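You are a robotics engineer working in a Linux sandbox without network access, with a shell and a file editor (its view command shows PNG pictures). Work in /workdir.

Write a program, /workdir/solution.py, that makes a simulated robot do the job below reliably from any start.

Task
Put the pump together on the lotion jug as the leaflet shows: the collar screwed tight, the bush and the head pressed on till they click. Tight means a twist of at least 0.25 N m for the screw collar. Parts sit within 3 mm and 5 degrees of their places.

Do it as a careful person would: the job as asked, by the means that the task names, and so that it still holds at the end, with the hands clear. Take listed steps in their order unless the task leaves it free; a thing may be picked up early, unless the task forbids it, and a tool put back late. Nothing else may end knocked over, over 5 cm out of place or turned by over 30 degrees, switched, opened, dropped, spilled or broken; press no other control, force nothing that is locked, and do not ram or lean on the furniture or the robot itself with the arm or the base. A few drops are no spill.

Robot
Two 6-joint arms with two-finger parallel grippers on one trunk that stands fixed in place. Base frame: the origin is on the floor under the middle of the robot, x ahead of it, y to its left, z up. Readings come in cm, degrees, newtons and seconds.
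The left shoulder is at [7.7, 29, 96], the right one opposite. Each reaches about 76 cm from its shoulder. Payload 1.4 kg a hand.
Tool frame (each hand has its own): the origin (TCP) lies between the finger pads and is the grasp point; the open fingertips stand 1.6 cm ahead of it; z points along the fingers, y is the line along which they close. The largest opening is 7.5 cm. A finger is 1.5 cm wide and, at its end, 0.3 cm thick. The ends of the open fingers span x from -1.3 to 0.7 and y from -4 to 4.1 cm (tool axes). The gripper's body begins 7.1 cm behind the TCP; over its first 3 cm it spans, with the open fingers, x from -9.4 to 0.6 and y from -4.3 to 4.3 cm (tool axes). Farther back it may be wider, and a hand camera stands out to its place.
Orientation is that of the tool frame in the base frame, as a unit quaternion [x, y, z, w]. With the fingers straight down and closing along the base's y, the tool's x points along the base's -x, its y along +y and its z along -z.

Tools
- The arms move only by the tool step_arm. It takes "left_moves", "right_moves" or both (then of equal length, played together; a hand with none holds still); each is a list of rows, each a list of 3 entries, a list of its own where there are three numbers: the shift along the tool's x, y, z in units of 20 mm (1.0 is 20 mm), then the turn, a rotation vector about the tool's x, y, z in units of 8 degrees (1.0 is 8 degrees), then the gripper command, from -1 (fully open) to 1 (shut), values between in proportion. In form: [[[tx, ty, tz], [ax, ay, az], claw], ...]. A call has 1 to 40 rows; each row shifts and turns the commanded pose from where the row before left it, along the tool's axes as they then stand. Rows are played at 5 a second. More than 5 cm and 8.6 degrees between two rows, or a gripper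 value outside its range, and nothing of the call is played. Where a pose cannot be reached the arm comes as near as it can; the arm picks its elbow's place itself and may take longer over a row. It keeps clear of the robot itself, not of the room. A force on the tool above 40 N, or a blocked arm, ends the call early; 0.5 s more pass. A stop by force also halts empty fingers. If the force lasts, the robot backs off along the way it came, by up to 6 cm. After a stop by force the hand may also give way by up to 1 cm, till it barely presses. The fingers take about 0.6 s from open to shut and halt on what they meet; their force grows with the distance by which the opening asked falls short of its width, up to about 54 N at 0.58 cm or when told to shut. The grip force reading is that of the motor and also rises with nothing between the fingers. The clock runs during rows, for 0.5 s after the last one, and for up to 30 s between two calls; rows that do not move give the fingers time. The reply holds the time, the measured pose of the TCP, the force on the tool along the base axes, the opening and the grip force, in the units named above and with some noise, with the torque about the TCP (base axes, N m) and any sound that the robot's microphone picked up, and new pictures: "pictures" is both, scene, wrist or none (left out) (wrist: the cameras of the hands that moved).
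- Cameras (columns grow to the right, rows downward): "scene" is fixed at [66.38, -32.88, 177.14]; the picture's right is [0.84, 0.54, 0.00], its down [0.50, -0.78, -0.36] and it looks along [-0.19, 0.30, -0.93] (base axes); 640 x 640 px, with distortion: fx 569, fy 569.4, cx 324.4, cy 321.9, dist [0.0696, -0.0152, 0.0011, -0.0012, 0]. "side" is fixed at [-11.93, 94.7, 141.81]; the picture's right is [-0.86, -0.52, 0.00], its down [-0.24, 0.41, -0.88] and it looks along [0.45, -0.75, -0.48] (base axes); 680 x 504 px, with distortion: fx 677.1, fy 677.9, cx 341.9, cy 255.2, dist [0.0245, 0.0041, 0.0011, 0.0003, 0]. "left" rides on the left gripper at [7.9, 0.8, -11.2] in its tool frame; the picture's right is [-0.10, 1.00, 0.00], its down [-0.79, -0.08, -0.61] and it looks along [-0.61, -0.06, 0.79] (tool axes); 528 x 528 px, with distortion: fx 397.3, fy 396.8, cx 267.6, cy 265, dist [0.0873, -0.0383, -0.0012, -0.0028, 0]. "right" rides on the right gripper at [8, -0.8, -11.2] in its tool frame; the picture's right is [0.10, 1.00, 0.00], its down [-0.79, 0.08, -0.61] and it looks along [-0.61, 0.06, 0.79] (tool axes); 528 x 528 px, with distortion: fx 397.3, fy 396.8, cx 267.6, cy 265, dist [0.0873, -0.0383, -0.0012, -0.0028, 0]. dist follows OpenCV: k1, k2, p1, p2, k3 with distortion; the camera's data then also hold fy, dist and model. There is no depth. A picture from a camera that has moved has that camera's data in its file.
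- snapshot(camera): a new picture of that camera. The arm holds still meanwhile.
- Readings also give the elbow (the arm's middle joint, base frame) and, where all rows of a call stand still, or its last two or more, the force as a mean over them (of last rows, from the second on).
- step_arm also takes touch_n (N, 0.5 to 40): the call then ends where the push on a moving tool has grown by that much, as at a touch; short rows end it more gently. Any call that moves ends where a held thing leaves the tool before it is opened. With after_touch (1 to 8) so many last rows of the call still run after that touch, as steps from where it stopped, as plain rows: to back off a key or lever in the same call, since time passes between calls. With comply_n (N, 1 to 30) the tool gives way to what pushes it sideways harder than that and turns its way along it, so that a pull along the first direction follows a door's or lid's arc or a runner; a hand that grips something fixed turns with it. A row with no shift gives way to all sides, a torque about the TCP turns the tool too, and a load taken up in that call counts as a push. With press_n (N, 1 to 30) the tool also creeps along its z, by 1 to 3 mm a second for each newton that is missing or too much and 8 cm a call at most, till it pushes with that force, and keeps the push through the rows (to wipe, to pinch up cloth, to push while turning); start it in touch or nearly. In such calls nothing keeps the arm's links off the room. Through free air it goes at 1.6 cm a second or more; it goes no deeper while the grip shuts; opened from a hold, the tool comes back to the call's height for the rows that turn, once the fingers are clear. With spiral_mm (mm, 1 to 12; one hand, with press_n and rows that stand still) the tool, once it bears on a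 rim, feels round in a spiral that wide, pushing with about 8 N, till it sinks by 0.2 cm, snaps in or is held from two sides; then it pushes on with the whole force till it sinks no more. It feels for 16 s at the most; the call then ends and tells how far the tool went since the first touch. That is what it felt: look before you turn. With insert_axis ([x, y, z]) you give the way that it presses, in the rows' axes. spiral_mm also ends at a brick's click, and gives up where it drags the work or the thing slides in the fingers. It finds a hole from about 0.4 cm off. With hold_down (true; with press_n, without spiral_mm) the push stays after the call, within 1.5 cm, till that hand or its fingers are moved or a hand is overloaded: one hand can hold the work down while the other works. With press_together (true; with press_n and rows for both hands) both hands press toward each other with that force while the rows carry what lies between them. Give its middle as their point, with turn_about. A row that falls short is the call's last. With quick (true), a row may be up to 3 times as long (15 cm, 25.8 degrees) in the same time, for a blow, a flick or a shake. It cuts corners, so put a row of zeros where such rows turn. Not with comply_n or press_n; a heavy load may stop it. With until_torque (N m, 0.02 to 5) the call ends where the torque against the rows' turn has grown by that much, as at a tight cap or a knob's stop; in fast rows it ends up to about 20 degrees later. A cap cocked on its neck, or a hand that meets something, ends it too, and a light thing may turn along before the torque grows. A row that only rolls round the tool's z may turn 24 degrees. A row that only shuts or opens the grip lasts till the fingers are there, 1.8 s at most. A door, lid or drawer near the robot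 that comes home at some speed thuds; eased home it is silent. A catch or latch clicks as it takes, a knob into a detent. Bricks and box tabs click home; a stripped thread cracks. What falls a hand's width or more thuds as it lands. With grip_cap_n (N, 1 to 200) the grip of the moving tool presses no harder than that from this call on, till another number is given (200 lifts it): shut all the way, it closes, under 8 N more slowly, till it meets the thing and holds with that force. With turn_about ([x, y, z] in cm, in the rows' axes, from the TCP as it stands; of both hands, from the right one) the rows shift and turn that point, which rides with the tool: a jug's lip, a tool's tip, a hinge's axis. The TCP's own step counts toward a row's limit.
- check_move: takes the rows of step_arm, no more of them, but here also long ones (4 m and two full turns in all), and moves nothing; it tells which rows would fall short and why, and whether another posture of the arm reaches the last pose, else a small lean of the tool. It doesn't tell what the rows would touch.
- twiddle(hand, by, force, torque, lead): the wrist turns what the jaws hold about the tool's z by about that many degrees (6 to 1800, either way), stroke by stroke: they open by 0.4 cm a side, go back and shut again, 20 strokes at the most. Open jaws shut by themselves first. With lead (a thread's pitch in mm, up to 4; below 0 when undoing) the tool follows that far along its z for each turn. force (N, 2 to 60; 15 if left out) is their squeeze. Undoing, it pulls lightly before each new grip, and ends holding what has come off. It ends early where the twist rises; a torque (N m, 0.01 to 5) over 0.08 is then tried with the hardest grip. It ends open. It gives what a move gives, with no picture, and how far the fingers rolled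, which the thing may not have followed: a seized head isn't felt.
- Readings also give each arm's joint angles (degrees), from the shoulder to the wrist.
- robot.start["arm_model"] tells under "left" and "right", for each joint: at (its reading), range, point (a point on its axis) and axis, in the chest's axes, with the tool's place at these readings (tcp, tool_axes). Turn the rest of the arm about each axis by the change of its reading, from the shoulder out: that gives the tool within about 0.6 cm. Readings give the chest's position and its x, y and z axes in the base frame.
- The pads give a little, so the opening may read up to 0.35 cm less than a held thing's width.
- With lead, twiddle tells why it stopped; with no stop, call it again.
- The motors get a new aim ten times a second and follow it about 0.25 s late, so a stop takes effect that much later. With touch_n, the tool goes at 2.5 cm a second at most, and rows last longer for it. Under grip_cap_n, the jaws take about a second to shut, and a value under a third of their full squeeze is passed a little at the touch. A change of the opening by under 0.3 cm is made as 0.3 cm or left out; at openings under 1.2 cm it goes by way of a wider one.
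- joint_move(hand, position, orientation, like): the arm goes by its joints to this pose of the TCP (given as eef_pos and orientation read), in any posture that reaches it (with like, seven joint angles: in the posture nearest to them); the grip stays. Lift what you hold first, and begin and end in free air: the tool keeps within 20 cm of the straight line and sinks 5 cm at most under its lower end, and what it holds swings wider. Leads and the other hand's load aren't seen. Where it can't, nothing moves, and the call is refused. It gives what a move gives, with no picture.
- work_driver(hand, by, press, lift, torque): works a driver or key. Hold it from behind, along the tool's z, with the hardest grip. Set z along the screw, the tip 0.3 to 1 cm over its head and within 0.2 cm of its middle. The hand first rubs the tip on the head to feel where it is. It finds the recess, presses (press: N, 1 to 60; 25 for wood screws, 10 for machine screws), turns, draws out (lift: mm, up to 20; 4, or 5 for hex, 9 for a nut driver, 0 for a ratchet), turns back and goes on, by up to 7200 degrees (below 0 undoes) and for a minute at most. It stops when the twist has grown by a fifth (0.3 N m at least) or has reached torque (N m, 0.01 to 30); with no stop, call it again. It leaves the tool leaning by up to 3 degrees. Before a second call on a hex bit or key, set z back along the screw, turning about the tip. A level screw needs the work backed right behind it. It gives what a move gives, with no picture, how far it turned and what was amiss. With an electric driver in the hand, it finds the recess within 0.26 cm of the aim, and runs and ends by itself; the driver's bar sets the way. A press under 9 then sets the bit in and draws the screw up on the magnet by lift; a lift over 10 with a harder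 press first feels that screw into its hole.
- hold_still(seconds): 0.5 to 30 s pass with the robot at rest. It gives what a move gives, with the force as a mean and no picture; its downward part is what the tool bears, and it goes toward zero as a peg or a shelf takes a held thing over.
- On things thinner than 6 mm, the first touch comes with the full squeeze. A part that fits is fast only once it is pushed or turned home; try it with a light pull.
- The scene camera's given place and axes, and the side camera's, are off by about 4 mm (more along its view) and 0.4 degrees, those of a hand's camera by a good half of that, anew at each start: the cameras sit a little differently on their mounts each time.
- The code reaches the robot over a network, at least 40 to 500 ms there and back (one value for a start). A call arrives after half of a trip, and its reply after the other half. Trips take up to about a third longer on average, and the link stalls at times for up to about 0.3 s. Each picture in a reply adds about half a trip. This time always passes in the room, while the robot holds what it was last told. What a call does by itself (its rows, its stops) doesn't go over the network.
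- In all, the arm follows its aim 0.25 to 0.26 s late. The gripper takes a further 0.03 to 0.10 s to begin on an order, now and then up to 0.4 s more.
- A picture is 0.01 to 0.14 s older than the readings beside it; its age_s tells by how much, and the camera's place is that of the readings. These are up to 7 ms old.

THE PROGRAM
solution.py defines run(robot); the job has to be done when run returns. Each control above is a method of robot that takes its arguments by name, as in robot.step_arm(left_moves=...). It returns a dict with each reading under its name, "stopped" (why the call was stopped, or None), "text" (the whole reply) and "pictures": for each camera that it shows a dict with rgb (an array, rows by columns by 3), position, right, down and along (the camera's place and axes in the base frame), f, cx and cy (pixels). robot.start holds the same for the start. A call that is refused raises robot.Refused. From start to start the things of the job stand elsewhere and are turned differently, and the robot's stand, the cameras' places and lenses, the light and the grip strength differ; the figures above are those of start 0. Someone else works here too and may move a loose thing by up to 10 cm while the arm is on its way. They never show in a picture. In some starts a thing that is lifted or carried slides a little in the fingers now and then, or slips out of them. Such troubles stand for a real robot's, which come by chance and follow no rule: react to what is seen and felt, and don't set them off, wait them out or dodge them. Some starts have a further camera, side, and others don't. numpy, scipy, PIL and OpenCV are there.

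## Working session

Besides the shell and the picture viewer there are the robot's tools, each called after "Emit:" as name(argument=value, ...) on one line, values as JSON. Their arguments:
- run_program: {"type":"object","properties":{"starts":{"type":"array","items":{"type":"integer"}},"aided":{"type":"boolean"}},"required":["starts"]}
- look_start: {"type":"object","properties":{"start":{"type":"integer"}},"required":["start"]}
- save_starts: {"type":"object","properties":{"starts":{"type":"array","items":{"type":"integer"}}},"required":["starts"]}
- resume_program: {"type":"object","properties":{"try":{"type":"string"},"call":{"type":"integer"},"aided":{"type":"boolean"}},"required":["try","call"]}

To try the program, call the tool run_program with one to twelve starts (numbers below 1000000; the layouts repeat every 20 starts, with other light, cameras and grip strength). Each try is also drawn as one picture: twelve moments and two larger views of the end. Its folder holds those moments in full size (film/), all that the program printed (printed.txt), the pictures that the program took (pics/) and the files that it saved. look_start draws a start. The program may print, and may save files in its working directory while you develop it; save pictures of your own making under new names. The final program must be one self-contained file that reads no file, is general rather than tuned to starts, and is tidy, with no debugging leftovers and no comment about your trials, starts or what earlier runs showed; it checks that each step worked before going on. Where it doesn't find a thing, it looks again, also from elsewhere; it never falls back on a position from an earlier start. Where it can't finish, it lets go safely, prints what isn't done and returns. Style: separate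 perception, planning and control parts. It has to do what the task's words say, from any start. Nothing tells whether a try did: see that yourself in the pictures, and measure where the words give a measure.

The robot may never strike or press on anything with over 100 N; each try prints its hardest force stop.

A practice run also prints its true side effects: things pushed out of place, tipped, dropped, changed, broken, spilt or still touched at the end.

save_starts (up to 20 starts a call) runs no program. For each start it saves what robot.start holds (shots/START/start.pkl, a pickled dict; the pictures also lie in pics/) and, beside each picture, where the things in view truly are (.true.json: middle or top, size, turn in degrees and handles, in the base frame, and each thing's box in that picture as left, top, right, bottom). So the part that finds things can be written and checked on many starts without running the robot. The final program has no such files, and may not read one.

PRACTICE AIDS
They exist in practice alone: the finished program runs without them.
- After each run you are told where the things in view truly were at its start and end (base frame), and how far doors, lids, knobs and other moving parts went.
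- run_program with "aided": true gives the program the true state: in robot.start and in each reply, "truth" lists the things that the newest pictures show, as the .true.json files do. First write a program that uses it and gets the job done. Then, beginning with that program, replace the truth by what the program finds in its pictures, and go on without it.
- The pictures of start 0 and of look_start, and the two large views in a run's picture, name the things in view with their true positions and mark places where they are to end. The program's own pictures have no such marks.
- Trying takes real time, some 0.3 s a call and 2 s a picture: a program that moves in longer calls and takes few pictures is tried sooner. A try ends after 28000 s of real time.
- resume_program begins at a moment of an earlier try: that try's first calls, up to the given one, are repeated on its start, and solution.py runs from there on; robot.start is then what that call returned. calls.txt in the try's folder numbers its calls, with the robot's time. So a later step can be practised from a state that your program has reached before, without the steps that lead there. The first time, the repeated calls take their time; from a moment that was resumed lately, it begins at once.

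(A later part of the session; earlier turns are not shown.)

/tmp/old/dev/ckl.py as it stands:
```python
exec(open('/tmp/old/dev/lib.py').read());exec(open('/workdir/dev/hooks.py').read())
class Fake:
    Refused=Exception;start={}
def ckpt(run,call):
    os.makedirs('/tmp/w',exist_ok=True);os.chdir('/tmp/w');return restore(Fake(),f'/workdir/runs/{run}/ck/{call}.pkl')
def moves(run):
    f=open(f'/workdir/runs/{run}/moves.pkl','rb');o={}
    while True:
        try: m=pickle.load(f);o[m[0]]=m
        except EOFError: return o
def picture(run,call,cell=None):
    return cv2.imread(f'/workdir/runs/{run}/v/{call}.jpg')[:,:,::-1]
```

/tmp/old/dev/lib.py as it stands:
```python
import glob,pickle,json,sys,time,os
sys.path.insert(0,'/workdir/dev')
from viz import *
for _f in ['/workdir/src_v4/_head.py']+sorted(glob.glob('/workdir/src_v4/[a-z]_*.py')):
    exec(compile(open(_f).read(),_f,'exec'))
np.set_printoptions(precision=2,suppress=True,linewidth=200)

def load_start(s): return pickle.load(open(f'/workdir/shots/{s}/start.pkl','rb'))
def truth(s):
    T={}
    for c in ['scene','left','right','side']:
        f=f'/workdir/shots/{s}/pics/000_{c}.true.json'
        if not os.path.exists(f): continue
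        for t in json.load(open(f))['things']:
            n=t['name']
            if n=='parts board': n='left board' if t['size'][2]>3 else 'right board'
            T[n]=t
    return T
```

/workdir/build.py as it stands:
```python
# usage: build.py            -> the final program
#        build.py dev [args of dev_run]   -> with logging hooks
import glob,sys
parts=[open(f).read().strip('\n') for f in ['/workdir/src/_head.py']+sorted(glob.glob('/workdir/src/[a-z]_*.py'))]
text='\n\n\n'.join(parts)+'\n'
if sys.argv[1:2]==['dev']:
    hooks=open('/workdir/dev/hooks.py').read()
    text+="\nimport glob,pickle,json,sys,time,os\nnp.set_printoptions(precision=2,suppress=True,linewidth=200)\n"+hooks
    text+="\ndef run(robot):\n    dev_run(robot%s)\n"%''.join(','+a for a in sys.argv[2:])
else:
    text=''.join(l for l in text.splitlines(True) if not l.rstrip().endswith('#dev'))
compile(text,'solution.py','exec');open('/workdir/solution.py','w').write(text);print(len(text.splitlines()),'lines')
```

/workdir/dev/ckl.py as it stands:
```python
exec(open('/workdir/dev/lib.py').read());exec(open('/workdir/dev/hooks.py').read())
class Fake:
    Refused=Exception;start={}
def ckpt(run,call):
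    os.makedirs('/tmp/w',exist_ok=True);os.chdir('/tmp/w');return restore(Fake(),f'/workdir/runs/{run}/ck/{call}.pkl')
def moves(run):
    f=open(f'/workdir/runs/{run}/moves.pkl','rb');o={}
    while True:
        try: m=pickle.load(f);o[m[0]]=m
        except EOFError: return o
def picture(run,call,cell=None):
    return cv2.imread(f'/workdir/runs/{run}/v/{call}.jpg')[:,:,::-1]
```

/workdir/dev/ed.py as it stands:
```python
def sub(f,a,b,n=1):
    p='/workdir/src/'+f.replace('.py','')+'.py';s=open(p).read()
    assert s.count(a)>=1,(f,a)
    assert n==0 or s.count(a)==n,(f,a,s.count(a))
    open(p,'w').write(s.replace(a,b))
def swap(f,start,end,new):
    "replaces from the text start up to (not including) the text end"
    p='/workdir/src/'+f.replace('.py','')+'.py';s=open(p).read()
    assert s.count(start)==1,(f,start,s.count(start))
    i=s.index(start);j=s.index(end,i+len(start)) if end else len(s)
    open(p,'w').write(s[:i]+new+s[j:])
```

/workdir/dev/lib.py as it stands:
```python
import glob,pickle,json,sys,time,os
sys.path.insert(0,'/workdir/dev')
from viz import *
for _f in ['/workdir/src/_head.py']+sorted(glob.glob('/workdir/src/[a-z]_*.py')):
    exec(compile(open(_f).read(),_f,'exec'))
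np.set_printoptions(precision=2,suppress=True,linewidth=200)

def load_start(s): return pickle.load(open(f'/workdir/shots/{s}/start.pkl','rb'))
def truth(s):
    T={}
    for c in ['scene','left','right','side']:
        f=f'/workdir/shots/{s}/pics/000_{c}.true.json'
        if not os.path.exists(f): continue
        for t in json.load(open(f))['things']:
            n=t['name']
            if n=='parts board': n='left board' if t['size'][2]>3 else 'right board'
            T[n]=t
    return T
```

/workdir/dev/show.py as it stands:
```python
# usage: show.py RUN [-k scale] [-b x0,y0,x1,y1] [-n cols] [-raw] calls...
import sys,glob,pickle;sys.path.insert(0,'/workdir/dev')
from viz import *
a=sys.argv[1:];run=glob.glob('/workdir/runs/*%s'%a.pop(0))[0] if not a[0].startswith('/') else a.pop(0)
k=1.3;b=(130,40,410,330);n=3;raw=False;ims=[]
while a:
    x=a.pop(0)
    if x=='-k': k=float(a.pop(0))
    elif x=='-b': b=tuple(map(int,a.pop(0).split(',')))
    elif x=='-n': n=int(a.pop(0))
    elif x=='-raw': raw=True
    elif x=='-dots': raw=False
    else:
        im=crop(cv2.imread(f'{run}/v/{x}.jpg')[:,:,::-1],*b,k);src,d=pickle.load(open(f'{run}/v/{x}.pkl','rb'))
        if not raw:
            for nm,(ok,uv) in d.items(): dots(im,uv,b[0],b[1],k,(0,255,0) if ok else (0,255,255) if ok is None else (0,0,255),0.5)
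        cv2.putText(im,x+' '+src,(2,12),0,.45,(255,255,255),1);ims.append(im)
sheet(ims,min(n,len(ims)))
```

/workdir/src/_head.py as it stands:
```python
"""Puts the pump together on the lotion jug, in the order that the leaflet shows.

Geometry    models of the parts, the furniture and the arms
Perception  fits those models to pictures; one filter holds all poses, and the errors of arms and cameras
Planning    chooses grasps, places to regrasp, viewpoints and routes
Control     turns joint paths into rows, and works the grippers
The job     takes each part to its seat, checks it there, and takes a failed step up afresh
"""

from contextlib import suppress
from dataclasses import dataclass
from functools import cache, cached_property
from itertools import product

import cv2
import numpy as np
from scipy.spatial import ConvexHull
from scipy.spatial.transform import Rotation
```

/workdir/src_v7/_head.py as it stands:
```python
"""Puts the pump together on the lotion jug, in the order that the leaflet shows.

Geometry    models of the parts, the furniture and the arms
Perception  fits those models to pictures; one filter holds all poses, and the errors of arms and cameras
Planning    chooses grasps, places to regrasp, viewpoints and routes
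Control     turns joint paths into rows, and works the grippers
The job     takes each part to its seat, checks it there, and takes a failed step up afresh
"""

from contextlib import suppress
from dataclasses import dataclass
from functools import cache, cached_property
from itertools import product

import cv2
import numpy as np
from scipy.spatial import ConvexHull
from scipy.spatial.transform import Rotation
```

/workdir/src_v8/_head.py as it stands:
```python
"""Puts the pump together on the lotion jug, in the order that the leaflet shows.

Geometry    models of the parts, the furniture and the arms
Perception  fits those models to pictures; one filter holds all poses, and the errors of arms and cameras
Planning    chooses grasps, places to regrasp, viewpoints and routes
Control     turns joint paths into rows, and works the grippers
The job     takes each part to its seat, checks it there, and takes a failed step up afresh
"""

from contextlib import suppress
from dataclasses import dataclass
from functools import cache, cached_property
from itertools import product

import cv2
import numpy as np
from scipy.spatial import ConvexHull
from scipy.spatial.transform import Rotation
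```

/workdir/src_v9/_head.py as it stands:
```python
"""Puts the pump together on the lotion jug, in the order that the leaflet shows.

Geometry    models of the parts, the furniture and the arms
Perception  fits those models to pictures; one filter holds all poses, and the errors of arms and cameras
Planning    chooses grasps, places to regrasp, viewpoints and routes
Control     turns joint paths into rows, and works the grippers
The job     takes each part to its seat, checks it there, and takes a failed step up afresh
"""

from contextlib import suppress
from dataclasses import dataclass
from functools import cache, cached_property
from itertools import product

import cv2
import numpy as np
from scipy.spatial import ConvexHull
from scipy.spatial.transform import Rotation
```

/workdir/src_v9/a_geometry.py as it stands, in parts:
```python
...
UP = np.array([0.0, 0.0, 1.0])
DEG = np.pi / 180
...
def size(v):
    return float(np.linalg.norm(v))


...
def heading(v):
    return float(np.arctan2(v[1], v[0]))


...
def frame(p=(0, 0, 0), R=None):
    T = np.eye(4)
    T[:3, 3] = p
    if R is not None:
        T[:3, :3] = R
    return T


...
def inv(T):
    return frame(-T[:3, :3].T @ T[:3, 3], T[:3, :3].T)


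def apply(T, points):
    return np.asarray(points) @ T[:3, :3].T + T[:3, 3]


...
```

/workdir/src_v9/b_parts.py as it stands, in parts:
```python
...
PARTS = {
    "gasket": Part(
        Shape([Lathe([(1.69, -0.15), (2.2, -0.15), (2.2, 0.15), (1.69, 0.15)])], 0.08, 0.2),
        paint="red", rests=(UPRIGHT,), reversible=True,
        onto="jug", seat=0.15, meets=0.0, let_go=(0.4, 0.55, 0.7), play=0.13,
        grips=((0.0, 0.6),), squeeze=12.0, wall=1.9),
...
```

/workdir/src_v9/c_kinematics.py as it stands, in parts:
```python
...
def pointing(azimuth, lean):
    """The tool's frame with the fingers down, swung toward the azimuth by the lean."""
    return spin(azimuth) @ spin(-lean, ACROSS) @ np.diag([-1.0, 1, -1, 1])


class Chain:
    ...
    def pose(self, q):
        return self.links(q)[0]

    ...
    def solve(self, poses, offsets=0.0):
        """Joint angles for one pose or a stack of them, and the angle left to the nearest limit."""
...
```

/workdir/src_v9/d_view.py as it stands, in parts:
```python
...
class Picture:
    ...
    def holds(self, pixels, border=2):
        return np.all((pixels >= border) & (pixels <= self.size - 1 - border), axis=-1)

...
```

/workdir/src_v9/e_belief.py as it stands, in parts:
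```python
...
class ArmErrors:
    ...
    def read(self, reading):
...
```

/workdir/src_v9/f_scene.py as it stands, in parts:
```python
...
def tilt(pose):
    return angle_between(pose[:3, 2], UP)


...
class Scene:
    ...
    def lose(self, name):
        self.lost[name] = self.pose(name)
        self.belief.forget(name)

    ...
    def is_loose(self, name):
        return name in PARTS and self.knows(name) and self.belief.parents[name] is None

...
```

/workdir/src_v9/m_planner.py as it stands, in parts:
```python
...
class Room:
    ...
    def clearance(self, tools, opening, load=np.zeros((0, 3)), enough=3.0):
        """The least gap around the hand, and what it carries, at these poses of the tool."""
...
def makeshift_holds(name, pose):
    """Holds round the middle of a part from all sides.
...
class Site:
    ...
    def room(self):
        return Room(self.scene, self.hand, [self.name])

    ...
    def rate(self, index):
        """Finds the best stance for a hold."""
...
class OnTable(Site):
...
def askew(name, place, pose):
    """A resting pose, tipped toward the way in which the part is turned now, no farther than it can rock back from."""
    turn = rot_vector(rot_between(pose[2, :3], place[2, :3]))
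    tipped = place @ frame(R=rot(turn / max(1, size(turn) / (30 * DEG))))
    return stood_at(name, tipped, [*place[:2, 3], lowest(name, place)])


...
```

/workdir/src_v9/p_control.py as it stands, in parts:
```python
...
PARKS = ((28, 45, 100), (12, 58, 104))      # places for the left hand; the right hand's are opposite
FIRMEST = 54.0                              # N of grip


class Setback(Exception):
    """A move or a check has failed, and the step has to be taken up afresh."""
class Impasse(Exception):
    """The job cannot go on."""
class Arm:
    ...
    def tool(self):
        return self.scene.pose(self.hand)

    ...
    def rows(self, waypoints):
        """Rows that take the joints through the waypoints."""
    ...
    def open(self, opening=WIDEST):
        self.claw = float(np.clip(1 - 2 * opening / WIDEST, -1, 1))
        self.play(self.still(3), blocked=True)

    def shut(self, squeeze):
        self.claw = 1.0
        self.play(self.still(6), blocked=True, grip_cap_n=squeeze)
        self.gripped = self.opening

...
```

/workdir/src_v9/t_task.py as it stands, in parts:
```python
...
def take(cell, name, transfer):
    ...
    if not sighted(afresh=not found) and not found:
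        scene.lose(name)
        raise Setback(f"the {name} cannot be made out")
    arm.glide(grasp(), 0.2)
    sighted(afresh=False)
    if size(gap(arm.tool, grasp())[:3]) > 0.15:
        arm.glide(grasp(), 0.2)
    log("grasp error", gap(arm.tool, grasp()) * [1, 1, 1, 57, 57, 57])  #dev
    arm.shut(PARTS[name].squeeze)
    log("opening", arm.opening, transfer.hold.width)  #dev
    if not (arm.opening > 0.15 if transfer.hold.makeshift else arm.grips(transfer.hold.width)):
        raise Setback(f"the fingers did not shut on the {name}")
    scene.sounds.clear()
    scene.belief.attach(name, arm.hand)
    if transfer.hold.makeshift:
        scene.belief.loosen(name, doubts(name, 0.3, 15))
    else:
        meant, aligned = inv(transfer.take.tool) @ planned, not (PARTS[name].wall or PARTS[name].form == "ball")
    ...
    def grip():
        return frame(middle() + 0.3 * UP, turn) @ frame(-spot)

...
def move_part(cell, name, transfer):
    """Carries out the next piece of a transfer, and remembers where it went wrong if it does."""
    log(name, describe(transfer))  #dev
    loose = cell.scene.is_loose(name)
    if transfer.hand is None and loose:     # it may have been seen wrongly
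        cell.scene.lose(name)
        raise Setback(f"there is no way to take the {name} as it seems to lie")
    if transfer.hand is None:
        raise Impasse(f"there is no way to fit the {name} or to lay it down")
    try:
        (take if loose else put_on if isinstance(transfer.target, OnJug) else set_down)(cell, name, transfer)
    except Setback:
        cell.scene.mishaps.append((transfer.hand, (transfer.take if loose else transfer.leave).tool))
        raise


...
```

```bash
cd /workdir && sed -n 40,135p src/f_scene.py
```

```text
    return shown(name, covariance) + doubts(name, 0, 0, rolled=True)


class Scene:
    """Where everything is, as far as it has been seen."""

    def __init__(self, start):
        self.belief, self.openings, self.mounts, self.whites = Belief(), {}, {}, {}
        self.registered, self.lost, self.mishaps = set(), {}, []
        self.sounds, self.latched = [], set()
        self.fixed_cameras = [source for source in ("scene", "side") if source in start["pictures"]]
        chest = frame(start["chest position"], Rotation.from_matrix(np.array(start["chest axes"]).T).as_matrix())
        for hand in HANDS:
            reading = tool_pose(start, hand)
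            self.belief.add_arm(hand, ArmErrors(Chain(start["arm_model"][hand], chest), reading))
            self.mounts[hand] = inv(reading) @ Picture(start["pictures"][hand]).told_pose
            self.belief.put(lens(hand), self.mounts[hand], spread(0.22, 0.25), hand)
            self.openings[hand] = start[hand + "_grip_width"]
        for source in self.fixed_cameras:
            self.belief.put(lens(source), Picture(start["pictures"][source]).told_pose, spread((0.5, 0.5, 0.9), 0.5))
        self.arms = self.belief.arms

    def note(self, reply):
        for hand in HANDS:
            before = self.arms[hand].q
            self.arms[hand].read(tool_pose(reply, hand))
            self.belief.arm_moved(hand, np.maximum(np.abs(self.arms[hand].q - before) - 0.08 * DEG, 0))
            self.openings[hand] = reply[hand + "_grip_width"]
        for sound in filter(None, (reply.get("heard") or "").split(", ")):
            self.sounds.append(sound)
            if sound == "snap":
                self.latched.add("head" if self.off_axis("head") < 4 else "bush")
            elif sound == "pop":        # the bush has the weaker catch
                self.latched.discard("bush")

    def lose(self, name):
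        self.lost[name] = self.pose(name)
        self.belief.forget(name)

    def last_pose(self, name):
        return self.pose(name) if self.knows(name) else self.lost.get(name)

    def off_axis(self, name):
        """How far from the jug's axis a part is, or was last seen."""
        pose = self.last_pose(name)
        return np.inf if pose is None else size((pose - self.pose("jug"))[:2, 3])

    def jolt(self):
        """Allows for the jug and the parts on it having been touched."""
        self.belief.loosen("jug", spread((0.05, 0.05, 0), (0, 0, 0.6)))
        for name in self.assembly()[1:]:
            self.belief.loosen(name, doubts(name, 0.04, 0.6))

    def pose(self, name):
        return self.belief.pose(name)

    def knows(self, name):
        return name in self.belief.poses

    def things(self, without=()):
        return [name for name in SHAPES if self.knows(name) and name not in without]

    def held_by(self, hand):
        return next((name for name in PARTS if self.belief.parents.get(name) == hand), None)

    def assembly(self):
        return ["jug"] + [name for name in PARTS if self.belief.parents.get(name) == "jug"]

    def is_loose(self, name):
        return name in PARTS and self.knows(name) and self.belief.parents[name] is None

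    def slack(self, name):
        """How far a thing may have shifted unnoticed, as a covariance in its own axes."""
        parent = self.belief.parents[name]
        if parent in HANDS:
            held, spins = self.belief.poses[name], doubts(name, 0, (0, 0, 5), rolled=True)
            lever = carry(np.zeros(3), held[:3, 3])
            between_pads = lever @ spread((0.4, 0.05, 0.4), (1.2, 7, 1.2)) @ lever.T
            return shown(name, restated(between_pads, inv(held))) + spins
        if name == "piston" == self.assembly()[-1]:
            lever = carry(PISTON_FOOT, np.zeros(3))
            return lever @ doubts(name, 0.04, 6) @ lever.T
        if parent is None and name != "holder":
            return level_doubts(name, self.pose(name), 0.15 if name == "jug" else 0.4, 7 if name in PARTS else 1.5)
        return None

    def hand_solids(self, hand, tool=None, opening=None):
        """Fingers, palm and camera, as they are or as they would be."""
        tool, opening = (self.pose(hand), self.openings[hand]) if tool is None else (tool, opening)
        fingers = [(shape, tool @ frame([0, side * opening / 2, 0])) for shape, side in zip(FINGERS, SIDES)]
        return fingers + [(PALM, tool), (CAMERA_BODY, tool @ self.mounts[hand])]

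    def arm_solids(self, hand):
        joints = self.arms[hand].chain.links(self.arms[hand].q)[1]
        limbs = [(LIMB, frame(a, rot_between(UP, b - a))) for a, b in zip(joints[1:3], joints[2:4])]
        return self.hand_solids(hand) + limbs
```

```bash
cd /workdir && cat > /tmp/e5.py <<'E'
exec(open('/workdir/dev/ed.py').read())
sub('t_task','''    arm.shut(PARTS[name].squeeze)
''','''    arm.shut(GENTLE if transfer.hold.makeshift else PARTS[name].squeeze)
''')
sub('p_control','''FIRMEST = 54.0                              # N of grip
''','''GENTLE, FIRMEST = 9.0, 54.0                 # N of grip. A hard grip can shoot out a part that it has caught askew.
''')
sub('t_task','''    loose = cell.scene.is_loose(name)
    if transfer.hand is None and loose:     # it may have been seen wrongly
        cell.scene.lose(name)
        raise Setback(f"there is no way to take the {name} as it seems to lie")
    if transfer.hand is None:
        raise Impasse(f"there is no way to fit the {name} or to lay it down")
    try:
        (take if loose else put_on if isinstance(transfer.target, OnJug) else set_down)(cell, name, transfer)
    except Setback:
        cell.scene.mishaps.append((transfer.hand, (transfer.take if loose else transfer.leave).tool))
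        raise
''','''    scene, loose = cell.scene, cell.scene.is_loose(name)
    if transfer.hand is None and loose and not scene.found_as_lost(name):
        scene.lose(name)
        raise Setback(f"there is no way to take the {name} as it seems to lie")
    if transfer.hand is None:
        raise Impasse(f"there is no way to handle the {name}")
    try:
        (take if loose else put_on if isinstance(transfer.target, OnJug) else set_down)(cell, name, transfer)
    except Setback:
        scene.mishaps.append((transfer.hand, (transfer.take if loose else transfer.leave).tool))
        raise
''')
sub('f_scene','''    def last_pose(self, name):''','''    def found_as_lost(self, name):
        return name in self.lost and size((self.pose(name) - self.lost[name])[:3, 3]) < 0.5

    def last_pose(self, name):''')
E
python /tmp/e5.py; sed -n '/CHECKPOINT piston/,/CHECKPOINT bush/p' runs/049_start418/log.txt | grep -v '  look' | cut -c1-200; echo; sed -n '/CHECKPOINT clip/,$p' runs/049_start415/log.txt | grep -v '  look'| cut -c1-200;  echo; sed -n '/CHECKPOINT blue ball/,/CHECKPOINT clip/p' runs/049_start422/log.txt | grep -v '  look'| cut -c1-200
```

```text
[226] CHECKPOINT piston 226 real 427 cpu 55
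[226] bush OnJug r 0.8 -10/30>21/30 h0.7 w3.2
[226] CHECKPOINT before take bush 226 real 427 cpu 55
[231]   found bush [ 42.71 -37.21  75.71] tilt 0 support 0.79
[231] SETBACK bush the bush does not lie as it seemed to
[233] bush OnJug r 0.7 -20/30>21/30 h0.7 w3.2
[233] CHECKPOINT before take bush 233 real 434 cpu 56
[241] grasp error [ 0.1  -0.08  0.1   0.15 -0.19 -0.22]
[242] opening 3.08 3.20
[244] bush OnJug r 0.3 ->21/29 h1.2 w3.2
[244] CHECKPOINT before put_on bush 244 real 444 cpu 57
[252] miss [0.08 0.08 0.  ] turn 0.23 height 0.02
[256] miss [0.16 0.04 0.  ] turn 0.36 height -0.23
[260] miss [0.03 0.21 0.  ] turn 0.28 height -0.18
[264] miss [ 0.07 -0.11  0.  ] turn 0.34 height -0.18
[265] down 0 [-1.35 -0.15  0.  ] 4.84 probe 3.60 lean 0.54
[268] SETBACK bush a pose is out of reach
[270] bush OnTable r 4.4 ->0/29 h0.0 w3.2
[270] CHECKPOINT before set_down bush 270 real 484 cpu 62
[279] bush OnJug r 2.4 -40/50>1/50 h0.7 w3.2
[279] CHECKPOINT before take bush 279 real 497 cpu 63
[287] grasp error [-0.08 -0.14 -0.03 -0.23  0.23  0.06]
[288] opening 3.05 3.20
[290] bush OnJug r 1.0 ->0/56 h0.7 w3.1
[290] CHECKPOINT before put_on bush 290 real 507 cpu 64
[298] miss [0.01 0.06 0.  ] turn 0.25 height -0.36
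[299] down 0 [ 0.09 -0.23  0.  ] 3.65 probe 3.60 lean 14.80
[302] down at 1.08 for 0.70
[302] SETBACK bush the bush met something on its way down
[305] bush OnJug r 1.7 ->40/67 h0.7 w3.1
[305] CHECKPOINT before put_on bush 305 real 541 cpu 67
[314] miss [-0.02  0.1   0.  ] turn 0.02 height -0.06
[318] miss [0.05 0.18 0.  ] turn 0.39 height -0.29
[322] miss [0.04 0.06 0.  ] turn 0.15 height -0.15
[323] down 0 [ 0.1  -0.07  0.  ] 3.48 probe 3.60 lean 0.38
[326] down at 0.59 for 0.70
[330]   on jug bush True ['0.80/183 0.82/184 0.81/184', '0.88/230 0.87/225 0.87/224']
[330] rests bush height 0.14 miss [-0.05 -0.03  0.  ] turn 0.56
[330] CHECKPOINT before press_home bush 330 real 573 cpu 70
[340] press error [-0.1  -0.03  0.21]
[345] SOUND snap
[351] pressed ['snap'] 0.05
[351] CHECKPOINT bush 351 real 595 cpu 73

[418] CHECKPOINT clip 418 real 782 cpu 93
[418] head OnTable r 3.2 -27/30>-49/30 h0.0 w3.8
[418] CHECKPOINT before take head 418 real 794 cpu 98
[427] grasp error [-0.01  0.03  0.13  0.   -0.09 -0.1 ]
[428] opening 3.69 3.76
[430] head OnTable r 2.6 ->-48/29 h0.0 w3.8
[430] CHECKPOINT before set_down head 430 real 811 cpu 100
[438] head OnJug r 0.6 86/20>-3/20 h0.0 w3.8
[438] CHECKPOINT before take head 438 real 820 cpu 101
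[446] grasp error [-0.1   0.08 -0.13  0.1   0.11 -0.36]
[447] opening 3.69 3.76
[449] head OnJug r 0.2 ->-3/20 h0.0 w3.8
[449] CHECKPOINT before put_on head 449 real 829 cpu 102
[453] SETBACK head a pose is out of reach
[455] head OnTable r 3.7 ->-23/4 h0.0 w3.8
[455] CHECKPOINT before set_down head 455 real 849 cpu 106
[464] head OnJug r 0.7 22/20>42/20 h0.0 w3.8
[464] CHECKPOINT before take head 464 real 864 cpu 106
[471] grasp error [-0.09 -0.07 -0.02  0.24  0.01  0.02]
[472] opening 3.69 3.76
[474] head OnJug r 0.4 ->42/20 h0.0 w3.8
[474] CHECKPOINT before put_on head 474 real 873 cpu 107
[482] miss [0.19 0.22 0.  ] turn 0.96 height -0.41
[486] miss [0.21 0.16 0.  ] turn 0.77 height -0.36
[490] miss [-0.05 -0.01  0.  ] turn 0.43 height -0.28
[491] down 0 [-0.07 -0.02  0.  ] 0.93 probe 0.45 lean 0.16
[492] down at 0.93 for 0.45
[497] SOUND snap
[502]   on jug head True ['0.82/276', '0.79/284']
[502] CHECKPOINT head 502 real 926 cpu 113
[506] END DONE real 929 cpu 113 sim 1060.50

[398] CHECKPOINT blue ball 398 real 763 cpu 88
[398] clip OnJug r 1.1 -81/20>27/20 h0.1 w2.6
[398] CHECKPOINT before take clip 398 real 764 cpu 88
[406] grasp error [ 0.09 -0.07  0.03 -0.01 -0.35 -0.16]
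[407] opening 2.48 2.56
[409] clip OnJug r 0.0 ->27/20 h0.1 w2.6
[409] CHECKPOINT before put_on clip 409 real 775 cpu 89
[417] miss [0.01 0.03 0.  ] turn 0.54 height -0.11
[418] STOPPED stopped in row 8 (right hand): the force on the tool changed by as much as was asked; the commanded pose now lies on the row's line, as far along as the tool got
[418] down 0 [0.05 0.01 0.  ] 3.46 probe 1.80 lean 0.55
[423] STOPPED stopped in row 9 (right hand): the force on the tool changed by as much as was asked; the commanded pose now lies on the row's line, as far along as the tool got
[423] down 1 [-0.33 -0.27  0.  ] 3.50 probe 1.80 lean 0.62
[428] STOPPED stopped in row 8 (right hand): the force on the tool changed by as much as was asked; the commanded pose now lies on the row's line, as far along as the tool got
[428] down 2 [0.08 0.02 0.  ] 3.53 probe 1.80 lean 0.62
[433] STOPPED stopped in row 8 (right hand): the force on the tool changed by as much as was asked; the commanded pose now lies on the row's line, as far along as the tool got
[433] down 3 [-0.02 -0.17  0.  ] 3.48 probe 1.80 lean 0.54
[438] STOPPED stopped in row 8 (right hand): the force on the tool changed by as much as was asked; the commanded pose now lies on the row's line, as far along as the tool got
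[438] down 4 [-0.18 -0.12  0.  ] 3.48 probe 1.80 lean 0.48
[443] STOPPED stopped in row 8 (right hand): the force on the tool changed by as much as was asked; the commanded pose now lies on the row's line, as far along as the tool got
[443] down 5 [ 0.21 -0.05  0.  ] 3.46 probe 1.80 lean 0.47
[448] STOPPED stopped in row 10 (right hand): the force on the tool changed by as much as was asked; the commanded pose now lies on the row's line, as far along as the tool got
[448] down 6 [-0.14  0.07  0.  ] 3.48 probe 1.80 lean 0.46
[449] down at 3.49 for 0.15
[449] SETBACK clip the clip met something on its way down
[452] clip OnJug r 0.9 ->27/20 h0.1 w2.6
[452] CHECKPOINT before put_on clip 452 real 836 cpu 97
[460] miss [0.11 0.17 0.  ] turn 0.86 height -0.21
[464] miss [-0.15  0.08  0.  ] turn 0.27 height 0.06
[468] miss [-0.04  0.01  0.  ] turn 0.27 height -0.14
[469] down 0 [-0.05 -0.09  0.  ] 2.09 probe 1.80 lean 0.50
[471] down at 0.14 for 0.15
[475]   on jug clip True ['0.88/162 0.87/157', '0.87/262 0.87/264']
[475] rests clip height 0.04 miss [-0.07 -0.    0.  ] turn 0.07
[475] CHECKPOINT clip 475 real 869 cpu 101
```

```bash
cd /workdir && sed -n '/put_on head 449/,/set_down head 455/p' runs/049_start415/log.txt | cut -c1-260; grep -E '^\[(449|45[0-5])\]' runs/049_start415/replies.txt | sed -E 's/left_(orientation|force|mean force|ft_torque|grip_width|grasp_force|elbow): [^|]*\| //g' | cut -c1-620; echo; sed -n '/^\[26[0-9]\]/p' runs/049_start418/log.txt | cut -c1-260;  grep -E '^\[(26[0-9])\]' runs/049_start418/replies.txt | sed -E 's/left_[^|]*\| //g' | cut -c1-520
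```

```text
[449] CHECKPOINT before put_on head 449 real 829 cpu 102
[452]   look right holder 0.97/1/72, left board 0.69/3/94, right board 0.79/1/234, leaflet 0.92/2/103, jug 0.79/2/177, barrel? 0.80/3/32, piston? 0.60/0/50, bush 0.60/1/215, collar 0.72/0/320, clip 0.83/0/111, head 0.37/10/279, head 0.71/6/268
[453]   look left right board 0.90/2/320, leaflet 0.89/1/229, jug 0.59/2/247, jug 0.68/3/243, barrel? 0.87/1/60, piston 0.70/1/104, bush 0.80/0/154, collar 0.77/1/312, clip 0.78/0/133, head 0.74/2/200
[453] SETBACK head a pose is out of reach
[455] head OnTable r 3.7 ->-23/4 h0.0 w3.8
[455] CHECKPOINT before set_down head 455 real 849 cpu 106
[450] step_arm {'right_moves': 34, 'pictures': 'none'} time: 957.0 | left_eef_pos: [28.23, 45.16, 100.18] | left_joint angles: [-31.1, -2.1, 0.0, 100.9, 69.5, 91.3, -14.5] | right_eef_pos: [47.25, -6.89, 97.4] | right_orientation: [0.021, 0.977, 0.001, 0.211] | right_force: [0.6, -0.5, -0.2] | right_mean force: [-1.9, -1.44, -0.37] | right_ft_torque: [0.01, 0.06, 0.01] | right_grip_width: 3.69 | right_grasp_force: 29.4 | right_joint angles: [31.0, 35.1, 0.0, 60.3, 63.6, 102.6, 31.0] | right_elbow: [20.68, -21.2, 117.59] | right joints allow a turn about the tool's z of: [80.0, -150.0] | chest position: [0.01, -0.
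[451] step_arm {'left_moves': 20, 'pictures': 'none'} time: 961.8 | left_eef_pos: [39.52, 2.69, 101.63] | left_joint angles: [36.1, 0.9, 0.0, 107.9, 20.7, 79.8, -8.4] | right_eef_pos: [47.26, -6.88, 97.37] | right_orientation: [0.021, 0.977, 0.0, 0.211] | right_force: [0.7, -0.4, 1.0] | right_mean force: [0.45, 0.35, 0.98] | right_ft_torque: [0.0, 0.02, 0.01] | right_grip_width: 3.69 | right_grasp_force: 29.2 | right_joint angles: [31.0, 35.1, 0.0, 60.3, 63.6, 102.6, 31.1] | right_elbow: [20.68, -21.2, 117.59] | left joints allow a turn about the tool's z of: [110.0, -130.0] | chest position: [0.01, -0.01, 96.0] 
[454] step_arm {'left_moves': 3, 'pictures': 'none'} time: 964.4 | left_eef_pos: [39.55, 2.73, 101.58] | left_joint angles: [36.1, 0.9, 0.0, 108.0, 20.7, 79.9, -8.5] | right_eef_pos: [47.25, -6.88, 97.36] | right_orientation: [0.021, 0.977, 0.0, 0.211] | right_force: [0.2, 0.4, 0.2] | right_mean force: [0.3, -0.03, 0.5] | right_ft_torque: [0.01, 0.04, 0.02] | right_grip_width: 3.69 | right_grasp_force: 29.7 | right_joint angles: [31.0, 35.1, 0.0, 60.3, 63.6, 102.6, 31.1] | right_elbow: [20.72, -21.11, 117.6] | left joints allow a turn about the tool's z of: [110.0, -130.0] | chest position: [0.01, -0.01, 96.0] | 
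[455] step_arm {'right_moves': 3, 'pictures': 'none'} time: 965.6 | left_eef_pos: [39.55, 2.72, 101.58] | left_joint angles: [36.1, 0.9, 0.0, 108.0, 20.7, 79.9, -8.5] | right_eef_pos: [47.19, -6.96, 97.29] | right_orientation: [0.02, 0.978, 0.0, 0.21] | right_force: [3.5, 2.1, 1.9] | right_mean force: [2.41, 1.72, 0.42] | right_ft_torque: [0.05, 0.01, 0.01] | right_grip_width: 3.69 | right_grasp_force: 29.4 | right_joint angles: [30.9, 35.0, 0.0, 60.6, 63.6, 102.6, 31.0] | right_elbow: [20.7, -21.19, 117.6] | right joints allow a turn about the tool's z of: [80.0, -80.0] | chest position: [0.01, -0.01, 96.0] | ch

[260]   look left right board 0.84/1/315, leaflet 0.72/3/172, jug 0.80/0/308, gasket 0.79/0/103, barrel 0.83/0/319, piston 0.73/1/112, bush 0.66/0/152
[260] miss [0.03 0.21 0.  ] turn 0.28 height -0.18
[263]   look right holder? 0.80/1/10, left board 0.84/2/320, leaflet 0.96/2/94, jug 0.79/1/309, gasket 0.84/1/146, barrel 0.86/0/317, piston 0.78/0/141, bush 0.87/0/320
[264]   look left right board 0.85/1/312, leaflet 0.72/3/172, jug 0.78/1/308, gasket 0.77/0/104, barrel 0.82/0/319, piston 0.80/1/104, bush 0.67/0/153
[264] miss [ 0.07 -0.11  0.  ] turn 0.34 height -0.18
[265] down 0 [-1.35 -0.15  0.  ] 4.84 probe 3.60 lean 0.54
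[267]   look right left board 0.86/3/320, leaflet 0.93/1/99, jug 0.80/1/235, gasket 0.82/1/141, barrel 0.83/0/320, piston 0.21/3/194, piston 0.65/8/156, bush 0.84/0/320
[268]   look left right board 0.85/1/308, leaflet 0.73/2/172, jug 0.78/1/309, gasket 0.76/1/106, barrel 0.84/1/312, piston 0.74/1/143, bush 0.75/1/153
[268] SETBACK bush a pose is out of reach
[261] step_arm {'right_moves': 7, 'pictures': 'none'} time: 490.0 | right_eef_pos: [52.5, -13.25, 95.84] | right_orientation: [-0.217, 0.947, 0.037, 0.235] | right_force: [-4.5, -1.9, -1.5] | right_mean force: [-4.57, -2.04, -1.88] | right_ft_torque: [0.05, -0.03, 0.04] | right_grip_width: 3.08 | right_grasp_force: 27.8 | right_joint angles: [20.0, 34.6, 0.0, 65.9, 51.9, 89.2, -5.6] | right_elbow: [22.0, -24.19, 117.69] | right joints allow a turn about the tool's z of: [120.0, -110.0] | chest position: [0.01, 0.0,
[262] step_arm {'right_moves': 8, 'pictures': 'none'} time: 492.2 | right_eef_pos: [52.39, -13.66, 94.68] | right_orientation: [-0.218, 0.947, 0.035, 0.232] | right_force: [4.2, 2.1, 1.5] | right_mean force: [4.32, 1.57, 0.82] | right_ft_torque: [0.04, 0.06, 0.02] | right_grip_width: 3.08 | right_grasp_force: 29.0 | right_joint angles: [19.7, 34.4, 0.0, 68.6, 49.9, 89.2, -6.1] | right_elbow: [21.88, -24.3, 117.81] | right joints allow a turn about the tool's z of: [130.0, -110.0] | chest position: [0.01, 0.0, 95.99
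[265] step_arm {'right_moves': 13, 'pictures': 'none', 'touch_n': 10} time: 496.4 | right_eef_pos: [53.67, -13.56, 93.66] | right_orientation: [-0.217, 0.939, 0.038, 0.264] | right_force: [2.9, 1.9, 7.4] | right_mean force: [2.86, 0.8, 7.79] | right_ft_torque: [-0.04, -0.03, -0.08] | right_grip_width: 3.08 | right_grasp_force: 28.3 | right_joint angles: [19.2, 33.7, 0.0, 73.3, 42.0, 89.0, -6.5] | right_elbow: [21.71, -24.5, 117.99] | right joints allow a turn about the tool's z of: [130.0, -110.0] | chest position:
[266] step_arm {'right_moves': 10, 'pictures': 'none'} time: 499.1 | right_eef_pos: [52.3, -13.66, 95.58] | right_orientation: [-0.221, 0.946, 0.037, 0.235] | right_force: [-4.3, -2.0, -1.5] | right_mean force: [-4.02, -1.85, -1.53] | right_ft_torque: [-0.03, -0.04, 0.01] | right_grip_width: 3.08 | right_grasp_force: 28.6 | right_joint angles: [19.6, 33.8, 0.0, 67.7, 51.0, 88.8, -6.5] | right_elbow: [21.69, -24.41, 117.9] | right joints allow a turn about the tool's z of: [120.0, -110.0] | chest position: [0.01, 0.
[269] step_arm {'right_eef_pos: [52.31, -13.65, 95.58] | right_orientation: [-0.221, 0.946, 0.037, 0.235] | right_force: [-3.9, -2.3, -1.0] | right_mean force: [-3.71, -1.6, -1.51] | right_ft_torque: [-0.03, -0.03, 0.03] | right_grip_width: 3.08 | right_grasp_force: 29.1 | right_joint angles: [19.6, 33.8, 0.0, 67.7, 51.0, 88.8, -6.5] | right_elbow: [21.69, -24.41, 117.9] | left joints allow a turn about the tool's z of: [110.0, -130.0] | chest position: [0.01, 0.0, 95.99] | chest axes: [[1.0, 0.0, 0.0], [0.0, 1.0, 
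```

```bash
cd /workdir && grep -hE '^\[[0-9]+\] [a-z ]+ On(Table|Jug) [lr] [0-9.]+ -?[0-9]' runs/04[4579]*/log.txt -H | sed -E 's/runs.([0-9]+)_start([0-9]+).log.txt:\[[0-9]+\] /\2 /' | awk '{w=$NF; n=$2; if(n=="steel"||n=="blue")next; ok=(n=="gasket"&&w=="w0.6")||(n=="barrel"&&(w=="w3.2"||w=="w1.1"||w=="w0.3"))||(n=="spring"&&w=="w2.5")||(n=="piston"&&w=="w1.8")||(n=="bush"&&w=="w3.2")||(n=="collar"&&w=="w5.4")||(n=="clip"&&w=="w2.6")||(n=="head"&&(w=="w3.8"||w=="w2.6")); if(!ok)print $1%20,$0}' | sort -n; python build.py dev
```

```text
8 328 barrel OnTable l 12.9 61/54>12/46 h0.0 w1.0
11 331 clip OnTable r 8.2 -0/40>-28/42 h0.0 w3.7
11 351 clip OnTable r 7.8 15/40>-44/41 h0.0 w3.5
11 351 clip OnTable r 8.7 15/40>-42/41 h0.0 w3.6
11 371 clip OnTable r 17.9 45/50>-34/50 h0.0 w3.1
11 371 clip OnTable r 8.4 15/40>-33/40 h0.0 w3.6
11 391 clip OnTable r 8.7 -15/40>-43/40 h0.0 w3.8
11 411 clip OnTable r 7.6 15/40>-26/41 h0.0 w3.5
11 431 clip OnTable r 8.3 15/40>-35/42 h0.0 w3.6
3018 lines
```

```bash
cd /workdir && export OMP_NUM_THREADS=1 && cat > /tmp/t9.py <<'E'
exec(open('/workdir/dev/ckl.py').read())
s=ckpt('049_start431',397).scene
P=s.pose('clip');print(P, tilt(P)/DEG,'board',apply(inv(s.pose('right board')),P[:3,3]))
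for hs in (holds('clip'),makeshift_holds('clip',P)):
    site=OnTable(s,'right',"clip",P,hs);rows=[]
    for i in np.where(np.isfinite(site.costs))[0]:
        r=site.costs[i];site.rate(i);st=site.stances[i];loc=inv(st.tool)@P
        rows.append((st.cost+hs[i].cost,r,st.cost-r,hs[i].cost,hs[i].width,heading(np.cross(st.tool[:3,1],UP))/DEG,np.arccos(-st.tool[2,2])/DEG,np.arcsin(st.tool[2,1])/DEG,*loc[:3,3],heading(loc[1,:3])/DEG,site.room.clearance(st.tool,st.opening,enough=1)))
    print('total rough close hold width az lean cant x y z closing-dir clear');print(np.array(sorted(rows))[:14].round(2))
arm=s.arms['right']
for az in range(-90,91,15):
    print(az,[round(float(arm.solve(frame(P[:3,3])@pointing(az*DEG,l*DEG))[1]/DEG)) for l in range(0,71,10)])
E
python /tmp/t9.py; python dev/show.py 049_start431 -n 3 -k 0.8 401 403 405
```

```text
[[  0.06   0.88   0.48  67.1 ]
 [ -0.97  -0.06   0.22 -35.64]
 [  0.22  -0.48   0.85  75.53]
 [  0.     0.     0.     1.  ]] 31.889733274060212 board [14.02 -3.21  0.72]
total rough close hold width az lean cant x y z closing-dir clear
[]
total rough close hold width az lean cant x y z closing-dir clear
[[   4.59    0.63    0.09    3.88    3.81  -15.     40.     -0.      0.32   -0.61    0.42  169.44    0.34]
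 [   4.7     0.79    1.58    2.32    3.43   30.     50.      0.      0.68   -0.45   -0.35 -150.85    0.08]
 [   4.84    0.88    0.84    3.12    3.56   15.     40.      0.      0.6    -0.6     0.18 -163.62    0.16]
 [   4.86    0.68    0.18    4.      3.56   15.     40.      0.      0.2    -0.6     0.58 -163.62    0.29]
 [   5.11    0.78    0.      4.32    3.56   15.     40.      0.      0.6    -0.6     0.58 -163.62    0.48]
 [   5.19    0.55    1.08    3.56    3.81  -15.     40.     -0.     -0.08   -0.61    0.42  169.44    0.13]
 [   5.25    2.08    0.44    2.72    3.43   30.     40.      0.      0.74   -0.45    0.07 -150.85    0.21]
 [   5.35    0.75    2.19    2.4     3.43   30.     50.      0.      0.28   -0.45    0.05 -150.85    0.04]
 [   5.42    0.58    1.23    3.61    3.86  -30.     50.     -0.      0.22   -0.44    0.2   154.42    0.12]
 [   5.5     0.53    0.45    4.52    3.63    0.     40.     -0.      0.46   -0.7     0.7  -176.7     0.21]
 [   5.54    0.56    0.96    4.01    3.86  -30.     50.     -0.      0.22   -0.44    0.6   154.42    0.21]
 [   5.54    0.52    0.26    4.76    3.81  -15.     40.     -0.     -0.08   -0.61    0.82  169.44    0.26]
 [   5.64    0.57    0.      5.08    3.81  -15.     40.     -0.      0.32   -0.61    0.82  169.44    0.55]
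 [   5.91    0.7     1.73    3.48    3.81  -15.     40.     -0.      0.32   -0.61    0.02  169.44    0.07]]
-90 [-44, -41, -40, -40, -41, -43, -47, -54]
-75 [-49, -41, -35, -29, -25, -21, -18, -15]
-60 [-53, -42, -31, -20, -11, -2, 6, 13]
-45 [-57, -42, -27, -13, 1, 13, 23, 31]
-30 [-59, -42, -25, -7, 9, 23, 35, 42]
-15 [-61, -42, -23, -5, 13, 28, 41, 48]
0 [-61, -42, -23, -4, 13, 29, 41, 47]
15 [-60, -42, -24, -6, 10, 25, 37, 45]
30 [-58, -42, -26, -11, 3, 16, 27, 35]
45 [-54, -42, -30, -18, -7, 3, 12, 19]
60 [-50, -42, -34, -27, -20, -15, -10, -5]
75 [-45, -41, -39, -37, -36, -36, -38, -43]
90 [-40, -41, -43, -47, -52, -58, -65, -76]
```

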